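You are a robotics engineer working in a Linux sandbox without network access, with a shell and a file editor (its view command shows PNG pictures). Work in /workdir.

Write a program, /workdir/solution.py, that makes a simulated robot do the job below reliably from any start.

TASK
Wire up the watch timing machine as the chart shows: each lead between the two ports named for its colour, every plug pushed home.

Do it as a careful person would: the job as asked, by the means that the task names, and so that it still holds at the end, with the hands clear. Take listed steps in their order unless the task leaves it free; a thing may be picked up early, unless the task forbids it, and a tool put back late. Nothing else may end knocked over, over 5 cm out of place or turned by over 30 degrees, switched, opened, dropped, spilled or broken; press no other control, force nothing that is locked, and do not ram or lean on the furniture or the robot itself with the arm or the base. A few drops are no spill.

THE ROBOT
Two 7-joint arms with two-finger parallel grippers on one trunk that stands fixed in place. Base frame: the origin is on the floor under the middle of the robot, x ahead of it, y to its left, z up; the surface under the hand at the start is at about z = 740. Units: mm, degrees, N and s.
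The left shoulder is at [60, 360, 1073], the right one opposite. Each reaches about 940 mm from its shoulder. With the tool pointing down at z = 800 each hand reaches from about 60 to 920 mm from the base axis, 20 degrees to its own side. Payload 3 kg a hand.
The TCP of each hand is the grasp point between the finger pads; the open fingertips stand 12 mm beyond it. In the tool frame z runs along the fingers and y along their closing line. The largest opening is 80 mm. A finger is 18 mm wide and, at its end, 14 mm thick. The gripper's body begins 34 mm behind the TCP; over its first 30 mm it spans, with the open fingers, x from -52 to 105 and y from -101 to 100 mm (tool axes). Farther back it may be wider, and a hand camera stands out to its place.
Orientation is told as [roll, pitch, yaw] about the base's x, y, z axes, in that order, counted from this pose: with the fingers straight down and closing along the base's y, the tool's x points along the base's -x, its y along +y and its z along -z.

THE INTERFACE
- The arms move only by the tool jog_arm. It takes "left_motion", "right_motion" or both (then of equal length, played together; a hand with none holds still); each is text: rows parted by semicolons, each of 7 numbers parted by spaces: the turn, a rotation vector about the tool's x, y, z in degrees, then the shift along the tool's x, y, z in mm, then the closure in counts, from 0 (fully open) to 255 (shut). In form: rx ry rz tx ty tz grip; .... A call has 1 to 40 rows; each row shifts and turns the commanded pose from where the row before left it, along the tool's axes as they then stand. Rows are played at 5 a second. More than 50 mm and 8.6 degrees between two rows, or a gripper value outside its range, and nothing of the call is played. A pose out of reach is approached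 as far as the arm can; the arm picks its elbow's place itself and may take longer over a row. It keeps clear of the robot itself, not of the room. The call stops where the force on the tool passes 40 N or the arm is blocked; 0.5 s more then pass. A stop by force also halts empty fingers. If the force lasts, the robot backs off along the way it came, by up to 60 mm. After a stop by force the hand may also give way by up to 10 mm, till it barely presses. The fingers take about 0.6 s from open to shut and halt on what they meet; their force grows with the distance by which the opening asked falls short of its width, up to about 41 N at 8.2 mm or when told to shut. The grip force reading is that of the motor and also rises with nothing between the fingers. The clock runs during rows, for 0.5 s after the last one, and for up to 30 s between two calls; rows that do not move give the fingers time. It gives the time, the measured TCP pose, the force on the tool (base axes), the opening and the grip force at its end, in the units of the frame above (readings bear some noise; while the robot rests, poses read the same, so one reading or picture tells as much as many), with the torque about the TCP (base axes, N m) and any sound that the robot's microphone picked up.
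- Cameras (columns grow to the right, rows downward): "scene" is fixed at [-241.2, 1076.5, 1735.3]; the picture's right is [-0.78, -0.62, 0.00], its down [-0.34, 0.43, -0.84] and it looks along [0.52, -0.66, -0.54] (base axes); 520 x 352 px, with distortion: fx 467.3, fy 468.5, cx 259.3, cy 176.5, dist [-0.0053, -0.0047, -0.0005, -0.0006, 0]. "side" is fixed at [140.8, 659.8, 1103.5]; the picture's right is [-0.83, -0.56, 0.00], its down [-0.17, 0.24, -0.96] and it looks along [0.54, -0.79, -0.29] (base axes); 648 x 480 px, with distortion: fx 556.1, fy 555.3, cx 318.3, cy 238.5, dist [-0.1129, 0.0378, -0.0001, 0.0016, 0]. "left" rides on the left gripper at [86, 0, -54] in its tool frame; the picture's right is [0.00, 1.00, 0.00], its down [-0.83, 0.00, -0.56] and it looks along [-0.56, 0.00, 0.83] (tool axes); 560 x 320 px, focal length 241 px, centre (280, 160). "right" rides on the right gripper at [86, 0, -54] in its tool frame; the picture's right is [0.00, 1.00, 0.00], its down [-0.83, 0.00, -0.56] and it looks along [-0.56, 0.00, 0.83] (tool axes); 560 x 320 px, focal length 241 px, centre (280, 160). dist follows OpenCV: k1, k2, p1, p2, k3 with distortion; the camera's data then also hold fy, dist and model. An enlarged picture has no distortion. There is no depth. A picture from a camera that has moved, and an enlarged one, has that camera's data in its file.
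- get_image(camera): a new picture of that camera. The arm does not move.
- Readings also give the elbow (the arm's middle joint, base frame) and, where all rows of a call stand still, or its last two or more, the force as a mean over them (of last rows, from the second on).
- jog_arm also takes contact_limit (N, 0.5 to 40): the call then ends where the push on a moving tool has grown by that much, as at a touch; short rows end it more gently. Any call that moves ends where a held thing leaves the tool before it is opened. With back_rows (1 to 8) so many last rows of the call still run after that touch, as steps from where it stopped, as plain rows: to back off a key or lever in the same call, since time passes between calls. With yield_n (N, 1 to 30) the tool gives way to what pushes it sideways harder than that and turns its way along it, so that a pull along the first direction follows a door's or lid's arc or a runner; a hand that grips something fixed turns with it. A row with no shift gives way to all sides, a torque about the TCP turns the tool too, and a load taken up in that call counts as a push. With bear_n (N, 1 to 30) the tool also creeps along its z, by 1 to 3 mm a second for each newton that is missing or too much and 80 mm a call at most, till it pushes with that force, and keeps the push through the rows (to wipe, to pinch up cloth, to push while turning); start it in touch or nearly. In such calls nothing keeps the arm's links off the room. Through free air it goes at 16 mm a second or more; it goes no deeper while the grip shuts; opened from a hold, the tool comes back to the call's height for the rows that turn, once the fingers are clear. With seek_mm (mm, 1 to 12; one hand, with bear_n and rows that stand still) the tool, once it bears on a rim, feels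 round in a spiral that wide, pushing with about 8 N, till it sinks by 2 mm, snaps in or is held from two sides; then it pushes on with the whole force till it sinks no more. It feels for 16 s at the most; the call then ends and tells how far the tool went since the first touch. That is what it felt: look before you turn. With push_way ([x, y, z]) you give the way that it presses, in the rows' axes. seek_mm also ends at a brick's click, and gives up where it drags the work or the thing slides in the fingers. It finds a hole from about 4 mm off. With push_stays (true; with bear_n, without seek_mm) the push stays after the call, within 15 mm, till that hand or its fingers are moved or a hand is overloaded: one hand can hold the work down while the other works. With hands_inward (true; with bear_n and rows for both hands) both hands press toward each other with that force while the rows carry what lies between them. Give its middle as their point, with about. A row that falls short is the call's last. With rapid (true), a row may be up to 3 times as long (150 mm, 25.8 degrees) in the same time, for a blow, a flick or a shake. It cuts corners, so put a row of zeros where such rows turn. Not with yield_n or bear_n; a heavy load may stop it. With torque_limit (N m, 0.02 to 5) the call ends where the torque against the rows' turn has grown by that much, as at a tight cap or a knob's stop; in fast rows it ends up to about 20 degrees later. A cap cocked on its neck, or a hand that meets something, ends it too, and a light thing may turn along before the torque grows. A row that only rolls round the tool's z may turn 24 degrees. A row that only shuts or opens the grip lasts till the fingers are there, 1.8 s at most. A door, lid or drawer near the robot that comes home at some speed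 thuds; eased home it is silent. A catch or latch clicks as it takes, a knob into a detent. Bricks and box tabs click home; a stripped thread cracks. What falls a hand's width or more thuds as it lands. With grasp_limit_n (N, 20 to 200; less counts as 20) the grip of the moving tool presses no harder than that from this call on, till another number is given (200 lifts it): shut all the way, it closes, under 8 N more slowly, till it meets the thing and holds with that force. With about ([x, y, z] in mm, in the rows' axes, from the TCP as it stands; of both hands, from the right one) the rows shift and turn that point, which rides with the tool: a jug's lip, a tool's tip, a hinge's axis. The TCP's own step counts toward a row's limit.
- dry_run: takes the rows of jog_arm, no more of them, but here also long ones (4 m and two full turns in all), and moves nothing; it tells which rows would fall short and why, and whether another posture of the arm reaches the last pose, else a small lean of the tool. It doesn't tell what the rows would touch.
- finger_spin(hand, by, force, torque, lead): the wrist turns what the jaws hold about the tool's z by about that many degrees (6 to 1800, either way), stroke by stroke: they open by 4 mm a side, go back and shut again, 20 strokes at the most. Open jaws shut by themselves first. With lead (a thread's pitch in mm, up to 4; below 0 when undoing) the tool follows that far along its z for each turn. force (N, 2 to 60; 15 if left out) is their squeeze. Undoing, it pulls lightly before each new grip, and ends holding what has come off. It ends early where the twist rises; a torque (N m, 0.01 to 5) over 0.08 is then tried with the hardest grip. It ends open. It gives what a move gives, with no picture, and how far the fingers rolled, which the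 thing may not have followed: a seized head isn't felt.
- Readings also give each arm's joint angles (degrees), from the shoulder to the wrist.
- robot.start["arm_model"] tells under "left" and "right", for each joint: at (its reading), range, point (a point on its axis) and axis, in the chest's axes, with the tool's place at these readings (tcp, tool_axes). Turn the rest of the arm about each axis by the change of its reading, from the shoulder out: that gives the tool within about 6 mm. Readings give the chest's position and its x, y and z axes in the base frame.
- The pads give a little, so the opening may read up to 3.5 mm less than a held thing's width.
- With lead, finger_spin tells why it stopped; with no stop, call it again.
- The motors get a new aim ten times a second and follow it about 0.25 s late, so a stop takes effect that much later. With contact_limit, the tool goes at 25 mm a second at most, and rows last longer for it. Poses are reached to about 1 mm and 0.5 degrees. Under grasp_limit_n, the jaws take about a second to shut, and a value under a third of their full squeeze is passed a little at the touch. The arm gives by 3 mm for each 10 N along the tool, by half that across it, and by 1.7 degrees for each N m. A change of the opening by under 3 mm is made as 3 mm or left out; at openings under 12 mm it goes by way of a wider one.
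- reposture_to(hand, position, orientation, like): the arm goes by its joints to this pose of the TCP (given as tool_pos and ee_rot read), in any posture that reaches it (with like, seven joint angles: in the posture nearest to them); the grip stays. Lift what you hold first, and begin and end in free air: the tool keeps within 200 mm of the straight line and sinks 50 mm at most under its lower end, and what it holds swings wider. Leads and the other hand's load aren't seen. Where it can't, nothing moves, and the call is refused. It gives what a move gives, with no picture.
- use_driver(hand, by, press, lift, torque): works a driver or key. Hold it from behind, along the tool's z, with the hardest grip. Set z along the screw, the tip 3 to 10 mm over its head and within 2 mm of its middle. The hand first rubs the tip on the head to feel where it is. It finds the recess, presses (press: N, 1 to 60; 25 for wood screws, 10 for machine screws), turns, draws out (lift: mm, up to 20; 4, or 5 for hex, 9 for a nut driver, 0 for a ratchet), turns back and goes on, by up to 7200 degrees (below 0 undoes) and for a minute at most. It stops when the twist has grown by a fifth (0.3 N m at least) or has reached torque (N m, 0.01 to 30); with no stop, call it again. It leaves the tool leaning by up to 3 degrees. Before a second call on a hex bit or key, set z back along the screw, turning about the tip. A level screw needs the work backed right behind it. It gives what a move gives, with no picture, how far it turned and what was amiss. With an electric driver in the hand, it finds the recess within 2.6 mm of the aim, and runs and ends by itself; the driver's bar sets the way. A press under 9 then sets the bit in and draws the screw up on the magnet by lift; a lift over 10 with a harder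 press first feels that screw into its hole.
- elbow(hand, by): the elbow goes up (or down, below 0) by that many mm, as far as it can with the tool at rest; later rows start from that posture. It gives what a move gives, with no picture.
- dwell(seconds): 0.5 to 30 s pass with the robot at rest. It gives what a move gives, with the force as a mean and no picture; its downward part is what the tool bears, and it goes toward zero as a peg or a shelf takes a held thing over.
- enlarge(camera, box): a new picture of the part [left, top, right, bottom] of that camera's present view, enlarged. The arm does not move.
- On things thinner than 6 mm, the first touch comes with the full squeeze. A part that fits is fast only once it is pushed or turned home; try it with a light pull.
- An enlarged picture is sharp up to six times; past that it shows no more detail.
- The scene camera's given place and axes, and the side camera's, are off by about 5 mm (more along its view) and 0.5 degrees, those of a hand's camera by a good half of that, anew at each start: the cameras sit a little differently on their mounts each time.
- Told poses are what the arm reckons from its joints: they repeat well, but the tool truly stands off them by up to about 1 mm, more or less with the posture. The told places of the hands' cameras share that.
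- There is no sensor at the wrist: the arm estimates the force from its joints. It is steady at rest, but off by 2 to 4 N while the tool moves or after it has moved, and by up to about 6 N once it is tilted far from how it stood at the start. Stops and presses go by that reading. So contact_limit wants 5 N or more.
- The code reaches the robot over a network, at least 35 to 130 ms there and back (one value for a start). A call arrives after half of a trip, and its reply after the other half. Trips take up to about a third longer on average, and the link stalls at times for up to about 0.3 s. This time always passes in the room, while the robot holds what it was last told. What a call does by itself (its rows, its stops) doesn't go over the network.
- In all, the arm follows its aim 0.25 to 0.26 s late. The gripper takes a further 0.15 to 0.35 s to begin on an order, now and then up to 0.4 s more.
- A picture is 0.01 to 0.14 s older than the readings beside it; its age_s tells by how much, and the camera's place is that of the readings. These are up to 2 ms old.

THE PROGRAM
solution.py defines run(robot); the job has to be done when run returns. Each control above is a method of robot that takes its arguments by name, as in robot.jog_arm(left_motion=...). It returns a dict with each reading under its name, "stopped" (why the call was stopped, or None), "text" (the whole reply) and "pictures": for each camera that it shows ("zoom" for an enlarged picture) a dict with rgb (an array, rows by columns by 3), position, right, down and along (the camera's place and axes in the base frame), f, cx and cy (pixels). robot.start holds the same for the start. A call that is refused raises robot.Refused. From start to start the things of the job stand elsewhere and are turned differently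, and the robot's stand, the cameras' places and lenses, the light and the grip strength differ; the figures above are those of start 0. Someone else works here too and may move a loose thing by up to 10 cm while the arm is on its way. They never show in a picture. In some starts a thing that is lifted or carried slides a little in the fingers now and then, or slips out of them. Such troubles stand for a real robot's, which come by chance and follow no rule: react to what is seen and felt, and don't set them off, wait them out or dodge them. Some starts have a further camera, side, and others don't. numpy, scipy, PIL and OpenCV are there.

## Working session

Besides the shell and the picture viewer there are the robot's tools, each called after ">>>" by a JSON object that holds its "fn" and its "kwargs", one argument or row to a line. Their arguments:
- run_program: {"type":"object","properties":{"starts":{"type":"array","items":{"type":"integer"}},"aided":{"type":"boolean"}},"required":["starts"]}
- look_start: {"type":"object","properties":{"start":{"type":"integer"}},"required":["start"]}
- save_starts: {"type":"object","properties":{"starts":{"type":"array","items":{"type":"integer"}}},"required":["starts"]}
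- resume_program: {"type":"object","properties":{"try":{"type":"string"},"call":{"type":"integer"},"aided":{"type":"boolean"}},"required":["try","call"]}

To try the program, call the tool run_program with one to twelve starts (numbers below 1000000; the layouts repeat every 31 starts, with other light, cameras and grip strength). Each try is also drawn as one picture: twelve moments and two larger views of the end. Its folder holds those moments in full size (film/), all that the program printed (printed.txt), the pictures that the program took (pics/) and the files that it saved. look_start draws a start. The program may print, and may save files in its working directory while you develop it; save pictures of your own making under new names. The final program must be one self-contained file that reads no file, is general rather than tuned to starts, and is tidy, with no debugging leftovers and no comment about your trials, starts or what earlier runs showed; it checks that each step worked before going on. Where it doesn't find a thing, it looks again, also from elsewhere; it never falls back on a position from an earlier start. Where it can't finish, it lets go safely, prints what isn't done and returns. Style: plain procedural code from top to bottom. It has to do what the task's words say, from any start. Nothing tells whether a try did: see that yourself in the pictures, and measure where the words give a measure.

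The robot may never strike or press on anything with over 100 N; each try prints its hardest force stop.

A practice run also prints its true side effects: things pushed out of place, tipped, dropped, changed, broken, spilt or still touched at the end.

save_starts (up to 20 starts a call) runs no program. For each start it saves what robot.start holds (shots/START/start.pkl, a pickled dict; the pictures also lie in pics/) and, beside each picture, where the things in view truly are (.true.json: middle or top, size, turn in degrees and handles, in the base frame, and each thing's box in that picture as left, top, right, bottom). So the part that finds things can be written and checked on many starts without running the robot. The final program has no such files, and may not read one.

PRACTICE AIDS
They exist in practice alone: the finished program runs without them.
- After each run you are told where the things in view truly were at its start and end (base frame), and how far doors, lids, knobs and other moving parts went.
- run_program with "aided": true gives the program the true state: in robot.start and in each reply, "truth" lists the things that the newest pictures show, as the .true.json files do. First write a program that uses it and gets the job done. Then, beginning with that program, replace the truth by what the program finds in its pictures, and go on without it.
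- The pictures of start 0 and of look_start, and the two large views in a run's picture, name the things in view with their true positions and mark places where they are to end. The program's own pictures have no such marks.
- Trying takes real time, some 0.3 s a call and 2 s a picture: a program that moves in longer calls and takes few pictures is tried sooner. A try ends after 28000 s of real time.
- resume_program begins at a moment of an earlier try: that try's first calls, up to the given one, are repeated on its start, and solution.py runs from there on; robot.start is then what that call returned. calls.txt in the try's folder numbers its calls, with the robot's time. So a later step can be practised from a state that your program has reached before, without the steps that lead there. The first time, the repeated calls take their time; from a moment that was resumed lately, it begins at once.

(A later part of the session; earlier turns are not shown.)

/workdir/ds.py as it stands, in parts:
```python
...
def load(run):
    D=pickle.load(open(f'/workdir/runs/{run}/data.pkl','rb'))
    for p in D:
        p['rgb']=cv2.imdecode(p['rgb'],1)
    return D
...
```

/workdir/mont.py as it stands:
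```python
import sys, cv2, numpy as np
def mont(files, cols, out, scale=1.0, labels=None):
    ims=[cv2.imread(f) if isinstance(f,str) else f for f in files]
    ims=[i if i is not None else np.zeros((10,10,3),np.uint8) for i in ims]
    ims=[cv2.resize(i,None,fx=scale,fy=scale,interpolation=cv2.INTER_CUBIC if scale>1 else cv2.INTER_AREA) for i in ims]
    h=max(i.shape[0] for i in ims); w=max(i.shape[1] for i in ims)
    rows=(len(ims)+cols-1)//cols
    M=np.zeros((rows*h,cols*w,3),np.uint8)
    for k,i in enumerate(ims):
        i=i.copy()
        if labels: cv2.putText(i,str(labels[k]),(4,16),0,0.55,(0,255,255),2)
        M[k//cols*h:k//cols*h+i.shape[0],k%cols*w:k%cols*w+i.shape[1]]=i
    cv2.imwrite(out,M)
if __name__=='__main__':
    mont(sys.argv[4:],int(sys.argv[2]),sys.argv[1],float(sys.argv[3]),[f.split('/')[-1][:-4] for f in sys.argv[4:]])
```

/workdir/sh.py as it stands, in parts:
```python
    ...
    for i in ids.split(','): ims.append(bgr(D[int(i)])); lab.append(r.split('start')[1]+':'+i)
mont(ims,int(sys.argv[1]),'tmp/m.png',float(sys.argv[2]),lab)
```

View /workdir/tmp/charts.png

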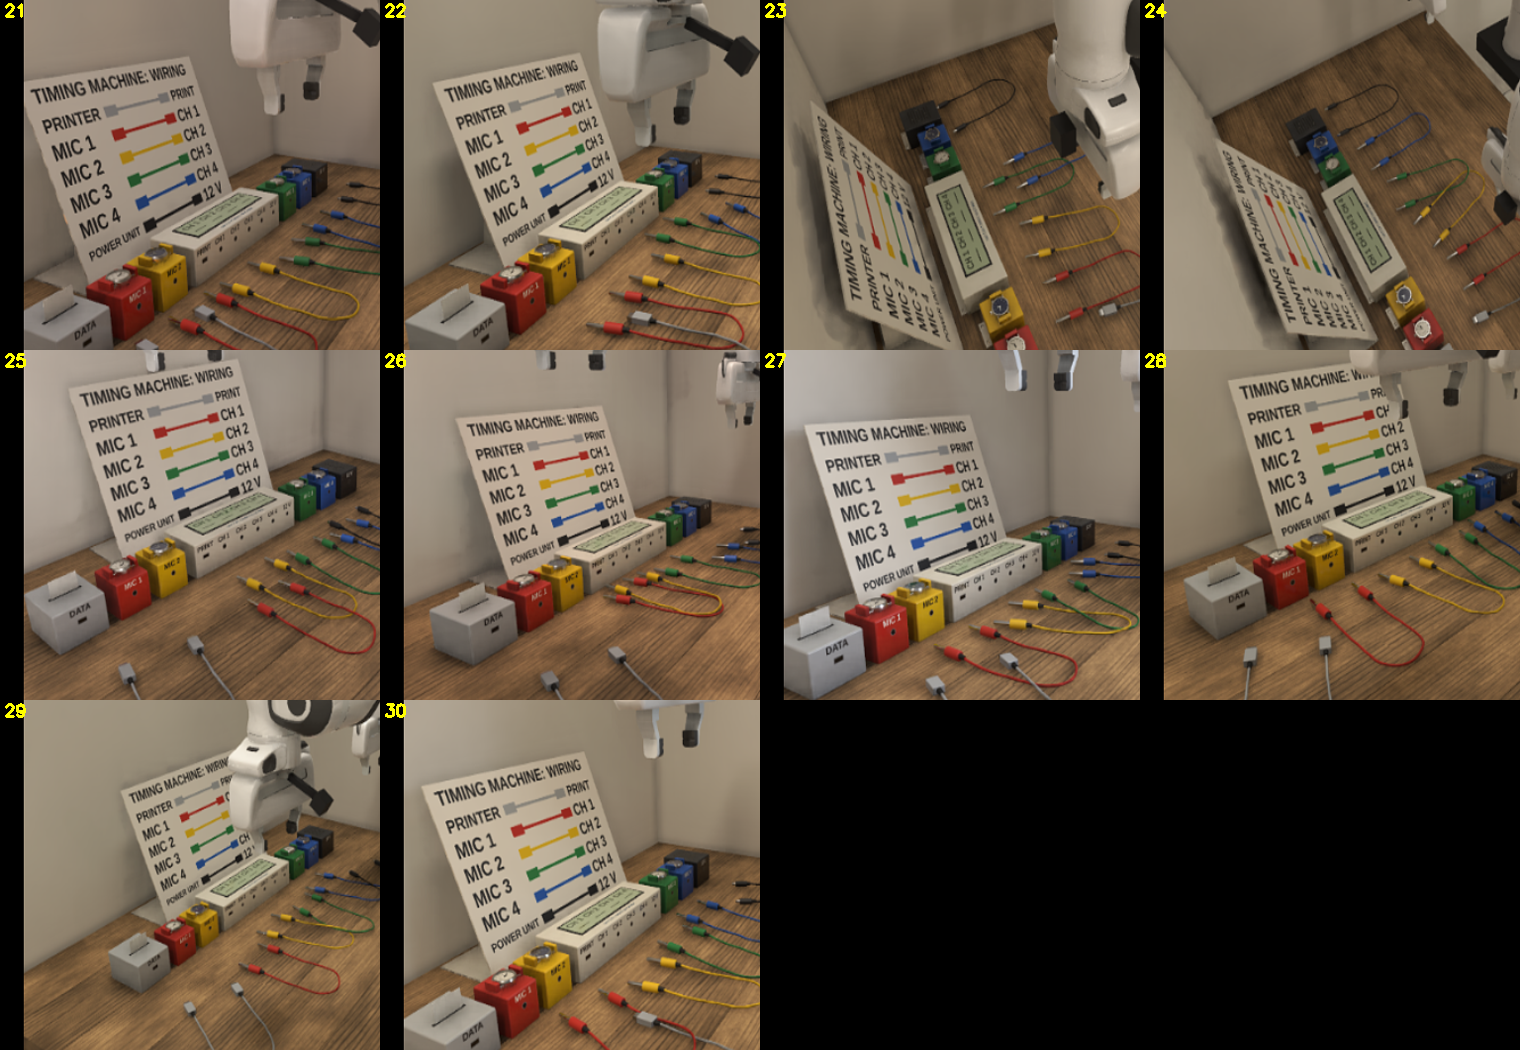

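View /workdir/tmp/black.png

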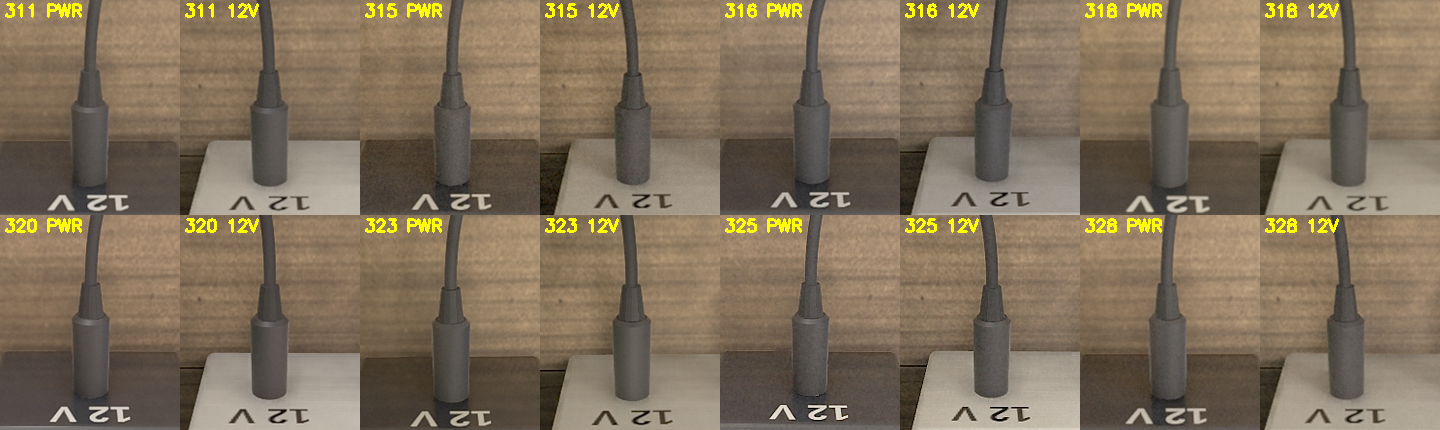

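```bash
cd /workdir && cat > chk3.py <<'E'
import glob, json, cv2, numpy as np, sys
from mont import mont
def seq(d):
    out=[]
    for p in sorted(glob.glob(d+'/pics/*.json'),key=lambda p:int(p.split('/')[-1].split('_')[0])):
        j=json.load(open(p)); n=p.split('/')[-1][:-5]
        if n.startswith('000'): continue
        out.append((n,j,p[:-5]+'.png'))
    return out
for d in sorted(glob.glob('runs/026_start*'))+sorted(glob.glob('runs/025_start*')):
    s=seq(d); t=''
    fs=sorted({round(j['f']/ s[4][1]['f'],1) for n,j,p in s})
    goes=[]
    for n,j,p in s[14:]:
        z=j['position'][2]
        if 'zoom' not in n: continue
        r=j['f']/s[4][1]['f']
        if r>3.5:
            goes[-1].append(('T' if z<850 else 'P',n,p))
        elif abs(z-909)<8 and j['position'][0]<740 and not abs(z-913)<1.8 or False:
            goes.append([('L',n,p)])
        elif goes: goes[-1].append(('C',n,p))
    print(d[5:],len(goes),' '.join(''.join(k[0] for k in g) for g in goes))
E
python3 chk3.py; python3 - <<'E'
import glob,json
for p in sorted(glob.glob('/workdir/runs/026_start26/pics/*_zoom.json'))[12:30]:
    j=json.load(open(p)); print(p[-13:],j['position'],j['f'])
E
```

```text
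026_start21 18 LCCCCCC L LCC L LCCCCCC LCCCCCCCC LCCC LCC L LCCC LCCC L L L L L L LCCCCC
026_start22 23 LCCCCCCCCCC L LCCC LCC LCCC LCCC LCCC LCCC L LCC L LC LCCC LCCC L L L L L L LCCC L L
026_start23 15 LCCC LCCC LCCC LCCC LCCCCCCC LCC L LCCC LCCC LC LCCC LCCC LCCCCC L LCCCCCCCC
026_start24 15 LCCC LCCC LCCC LCCC LC LCCC LCCC LCCC LCCC LCCC LCCC LCCC LC LCCC LCCCCCCCCCCCCCCC
026_start25 12 LCCC LCCC LCCC LCCCCCCC LCCC LCCC LCCC LCCC LCCC LCCC LC LCCCCCCCCCCCCCCC
026_start26 15 LCCC LCCC LC LCCC LCCC LCCC LC LCCC LCCCCCC LCCC LCCC LCCC LCCC LCCC LCCCCCCCCCCCCCCCCCCCCCCCCCCCCC
026_start27 16 LCCC LCCC LCCC LCCC LCCC LCCC LC LCCC LCCC LCCC LCCC LC LCCC LCCC LC LCCCCCCCCC
026_start28 16 LCCC LCCC LCC L LCCC LCCC LCCC LCCC LCCC LCC L LCCC LCCC LCCC LCCCCCCCC LCCCCCC
026_start29 14 LCCC LCCC LCCC LCCC LCCC LCCC LCCC LC LCCC LC LCCC LCCC LCCC LCCCCCCCCCCCCCCC
026_start30 14 LCCC LCCC LCCC LCCC LCCC LCCC LCCC LCCC LCCC LCCC LC LCCC LC LCCCCCCCCCCCCCCC
025_start311 13 LCCC LCCC LCCC LCCC LCCC LCCC LCCC LCCC LCCC LCCC LCCC LCCC LCCCCCCCCCCCCCCC
025_start315 15 LCCC LCCC LCCC LCCC LCCC L LC LCCC LCCC LCCC LCCC LC LCCC LCCC LCCCCCCCCCCCCCCC
025_start316 16 LCCC LCCC LCCC LCCC LCCC LCCC LCCC LC LCCC LC LCCC LCC L LCCC LC LCCCCCCCCCCCCCCC
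025_start318 22 LCC L LCCC LCCC LCC LCCCCCCC L LCC L LCCC LCCC LCCC LCCC LC LCCC L LCCCCCC LC LCCCCCCCCCC L L LCCCCCCC
025_start320 13 LCCC LCCC LCCC LCCC LCC L LCCC LCCC LCCC LCCC LCCC LCCC LCCCCCCCCCCCCCCC
025_start323 17 L LCC L LCC L LCCC LCCC LCCCCCCCCCCC LCCC LCCCC LCCC LCCC LCCC L L L LCCCC
025_start325 16 LCCC LCCC LCCC LCCC LCCC LCCC LCC L LCCC LCC L LCC L LCCCCCCCC L LCCCCCCCCCCC
025_start328 15 LCCC LCCC LCCC LCCC LCCC LCCC LCCC LC LCCC LCCC LCCC LCCC LC LC LCCCCCCCCCCCCCCC
060_zoom.json [629.3, -57.7, 909.9] 482.9
070_zoom.json [578.9, -67.3, 789.7] 618.1
075_zoom.json [596.6, -68.1, 817.3] 618.1
110_zoom.json [688.9, -68.6, 913.6] 482.9
122_zoom.json [589.3, 332.0, 909.7] 482.9
131_zoom.json [549.8, 375.1, 789.4] 618.1
136_zoom.json [616.8, 312.5, 818.6] 618.1
152_zoom.json [689.0, 312.2, 913.5] 482.9
164_zoom.json [593.5, -406.1, 909.7] 482.9
174_zoom.json [527.5, -468.5, 790.1] 618.1
201_zoom.json [582.5, -443.0, 909.8] 482.9
211_zoom.json [533.2, -448.9, 789.8] 618.1
216_zoom.json [616.2, -399.5, 818.5] 618.1
232_zoom.json [689.3, -399.6, 914.5] 482.9
244_zoom.json [573.5, -263.4, 909.8] 482.9
254_zoom.json [530.7, -296.0, 789.7] 618.1
258_zoom.json [596.8, -313.2, 817.1] 618.1
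291_zoom.json [688.6, -314.3, 913.5] 482.9
```

```bash
cd /workdir && cat > chk3.py <<'E'
import glob, json, cv2, numpy as np, sys
from mont import mont
ims=[];lab=[]
for d in sorted(glob.glob('runs/026_start*'))+sorted(glob.glob('runs/025_start*')):
    s=[(p.split('/')[-1][:-5],json.load(open(p)),p[:-5]+'.png') for p in sorted(glob.glob(d+'/pics/*.json'),key=lambda p:int(p.split('/')[-1].split('_')[0]))]
    s=[k for k in s if not k[0].startswith('000')][14:]
    f0=np.median([j['f'] for n,j,p in s if 'zoom' not in n])
    goes=[]; whole=0
    for n,j,p in s:
        if 'zoom' not in n: whole+=1; continue
        r=j['f']/f0; z=j['position'][2]
        if r>2.3 and goes: goes[-1].append(('T' if len(goes[-1])==1 else 'P',n,p))
        elif whole>=2: goes.append([('L',n,p)])
        elif goes: goes[-1].append(('c',n,p))
        whole=0
    W=[''.join(k[0] for k in g) for g in goes]
    print(d[5:],len(goes),' '.join(w if len(w)<9 else w.rstrip('c')+'c*%d'%(len(w)-len(w.rstrip('c'))) for w in W))
    if '026_' in d:
        for g,w in zip(goes,W):
            if w.count('P')>1 or (w.count('P') and sum('P' in x for x in W)>12):
                print('    ',w[:8],[ (k[1][:3]) for k in g[:6]], [round(v) for v in json.load(open([k for k in g if k[0]=='P'][0][2][:-4]+'.json'))['position']])
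E
python3 chk3.py
```

```text
026_start21 12 LTPc LTPc LTPc LTPc LTPc LTPc LTPc LTPc LTPc LTPc LTPc LTPc*13
026_start22 13 LTPc LTPc LTPc LTPc LTPc LTPc LTPc LTPc LTPc LTPc LT LTPc LTPc*13
026_start23 13 LTPc LTPc LTPc LTPc LTPc LTPc LTPc LTPc LTPc LT LTPc LTPc LTPc*13
026_start24 15 LTPc LTPc LTPc LTPc LT LTPc LTPc LTPc LTPc LTPc LTPc LTPc LT LTPc LTPc*13
     LTPc ['064', '074', '079', '090'] [596, 175, 816]
     LTPc ['107', '118', '123', '149'] [597, -118, 817]
     LTPc ['165', '174', '178', '194'] [618, 266, 819]
     LTPc ['207', '217', '223', '253'] [596, -285, 818]
     LTPc ['304', '313', '317', '341'] [597, -164, 817]
     LTPc ['356', '364', '371', '387'] [618, -211, 819]
     LTPc ['400', '410', '414', '440'] [596, -363, 817]
     LTPc ['454', '463', '470', '496'] [597, -73, 818]
     LTPc ['515', '526', '530', '547'] [616, -450, 818]
     LTPc ['558', '567', '571', '596'] [591, 175, 817]
     LTPc ['606', '615', '621', '651'] [596, -26, 817]
     LTPc ['687', '695', '701', '726'] [596, 96, 817]
     LTPccccc ['737', '745', '752', '767', '771', '773'] [617, 21, 820]
026_start25 13 LTPc LTPc LTPc LTPc LTPc LTPc LTPc LTPc LTPc LTPc LTPc LT LTPc*13
026_start26 15 LTPc LTPc LT LTPc LTPc LTPc LT LTPc LTPPPPc LTPc LTPc LTPc LTPc LTPc LTPc*27
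     LTPc ['060', '070', '075', '110'] [597, -68, 817]
     LTPc ['122', '131', '136', '152'] [617, 312, 819]
     LTPc ['201', '211', '216', '232'] [616, -400, 818]
     LTPc ['244', '254', '258', '291'] [597, -313, 817]
     LTPc ['303', '314', '321', '344'] [596, -234, 819]
     LTPc ['381', '392', '396', '420'] [596, -115, 816]
     LTPPPPc ['433', '441', '450', '461', '472', '484'] [611, -160, 819]
     LTPc ['507', '516', '521', '538'] [617, -160, 818]
     LTPc ['549', '557', '561', '588'] [596, 221, 817]
     LTPc ['598', '607', '614', '653'] [596, 143, 817]
     LTPc ['663', '673', '680', '695'] [616, 68, 818]
     LTPc ['704', '714', '721', '751'] [596, 21, 817]
     LTPccccc ['761', '769', '773', '796', '800', '866'] [596, -21, 817]
026_start27 14 LTPc LTPc LTPc LTPc LTPc LTPc LT LTPc LTPc LTPc LTPc LT LTPc LTPc*13
026_start28 13 LTPc LTPc LTPc LTPc LTPc LTPc LTPc LTPc LTPc LTPc LTPc LTPc LTPc*13
     LTPc ['057', '067', '072', '107'] [597, -66, 818]
     LTPc ['117', '127', '133', '167'] [597, -312, 818]
     LTPc ['180', '189', '194', '222'] [597, -21, 818]
     LTPc ['233', '244', '249', '264'] [620, 314, 818]
     LTPc ['275', '284', '288', '321'] [599, 23, 816]
     LTPc ['334', '343', '347', '376'] [600, 144, 816]
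     LTPc ['385', '393', '400', '410'] [620, 69, 817]
     LTPc ['420', '429', '433', '458'] [600, 222, 814]
     LTPc ['467', '476', '480', '505'] [596, -113, 818]
     LTPc ['514', '524', '530', '554'] [596, -234, 820]
     LTPc ['566', '577', '583', '597'] [617, -158, 820]
     LTPc ['608', '616', '622', '640'] [617, -398, 819]
     LTPccccc ['651', '662', '668', '682', '686', '688'] [615, 68, 818]
026_start29 14 LTPc LTPc LTPc LTPc LTPc LTPc LTPc LT LTPc LT LTPc LTPc LTPc LTPc*13
026_start30 14 LTPc LTPc LTPc LTPc LTPc LTPc LTPc LTPc LTPc LTPc LT LTPc LT LTPc*13
025_start311 13 LTPc LTPc LTPc LTPc LTPc LTPc LTPc LTPc LTPc LTPc LTPc LTPc LTPc*13
025_start315 15 LTPc LTPc LTPc LTPc LTPc L LT LTPc LTPc LTPc LTPc LT LTPc LTPc LTPc*13
025_start316 15 LTPc LTPc LTPc LTPc LTPc LTPc LTPc LT LTPc LT LTPc LTPc LTPc LT LTPc*13
025_start318 15 LTPc LTPc LTPc LTPc LTPc LTPc LTPc LTPc LTPc LTPc LTPc LT LTPc L LTPPc*26
025_start320 12 LTPc LTPc LTPc LTPc LTPc LTPc LTPc LTPc LTPc LTPc LTPc LTPc*13
025_start323 12 LTPc LTPc LTPc LTPc LTPc LTPc LTPc LTPc LTPPc LTPc LTPc LTPc*13
025_start325 13 LTPc LTPc LTPc LTPc LTPc LTPc LTPc LTPc LTPc LTPc LT LTPc LTPc*13
025_start328 15 LTPc LTPc LTPc LTPc LTPc LTPc LTPc LT LTPc LTPc LTPc LTPc LT LT LTPc*13
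```

```bash
cd /workdir && python3 - <<'E'
import glob,cv2,numpy as np
from mont import mont
L=[(24,'074'),(24,'079'),(24,'090'),(28,'393'),(28,'400'),(28,'410'),(26,'441'),(26,'450'),(26,'461'),(26,'472'),(26,'484'),(26,'496')]
z=sorted(glob.glob('runs/026_start26/pics/*_zoom.png'),key=lambda p:int(p.split('/')[-1].split('_')[0]))
print([p.split('/')[-1][:-9] for p in z[-30:]])
n=[p.split('/')[-1][:-9] for p in z]
L[-1]=(26,n[n.index('484')+1])
L+=[(26,k) for k in n[-27:-21]]
ims=[cv2.imread(f'runs/026_start{s}/pics/{k}_zoom.png') for s,k in L]
ims=[cv2.resize(i[:, max(0,i.shape[1]//2-180):i.shape[1]//2+180],(250,222)) for i in ims]
mont(ims,6,'tmp/m.png',1.0,[f'{s}:{k}' for s,k in L])
E
```

```text
['761', '769', '773', '796', '800', '866', '869', '871', '873', '929', '932', '934', '936', '940', '942', '946', '950', '953', '958', '960', '963', '965', '969', '971', '974', '978', '981', '983', '985', '987']
```

View /workdir/tmp/m.png

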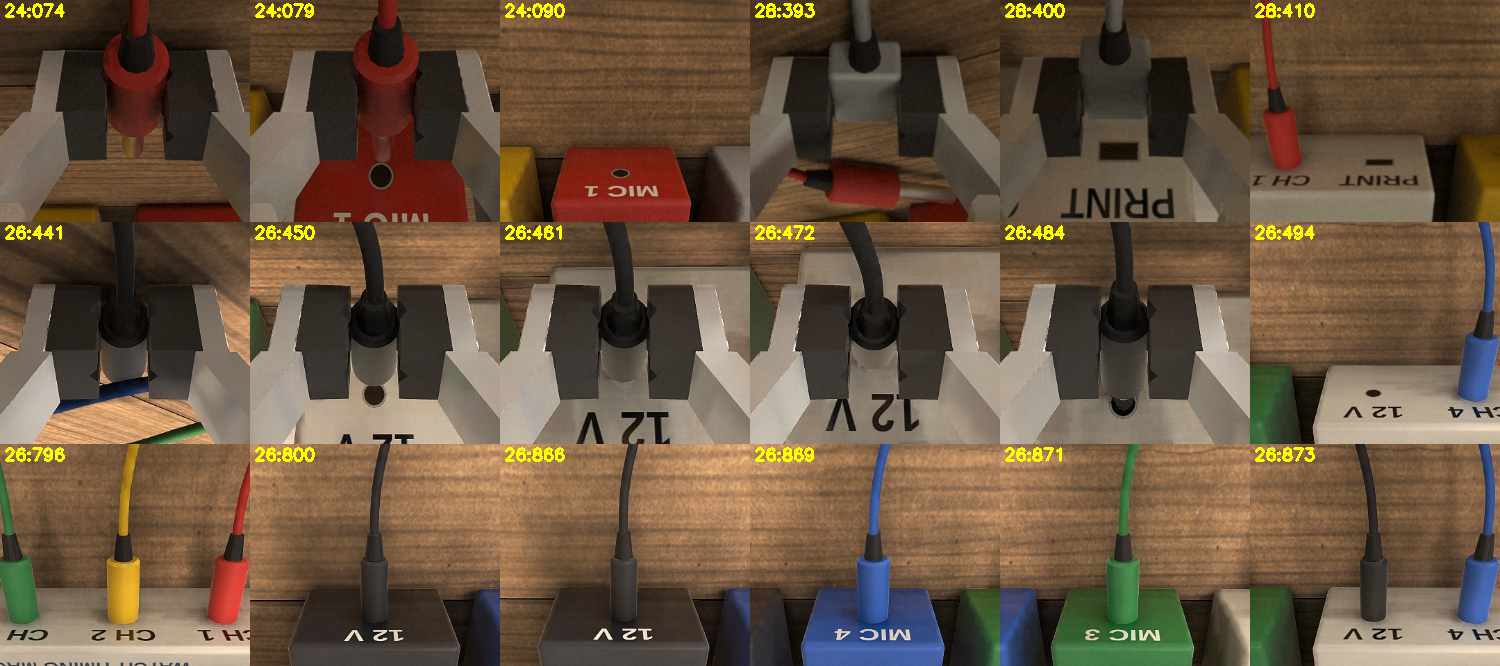

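```bash
cd /workdir && cmp solution.py runs/026_start30/solution.py && echo identical; grep -nE "open\(|truth|pickle|imwrite|print\(" solution.py
```

```text
identical
934:        print('The row of boxes was not found.')
960:        print('The robot refused a call:', refusal)
969:    print('Not done: no plug is home in ' + ', '.join(missing) if missing else 'Every plug is home.')
```

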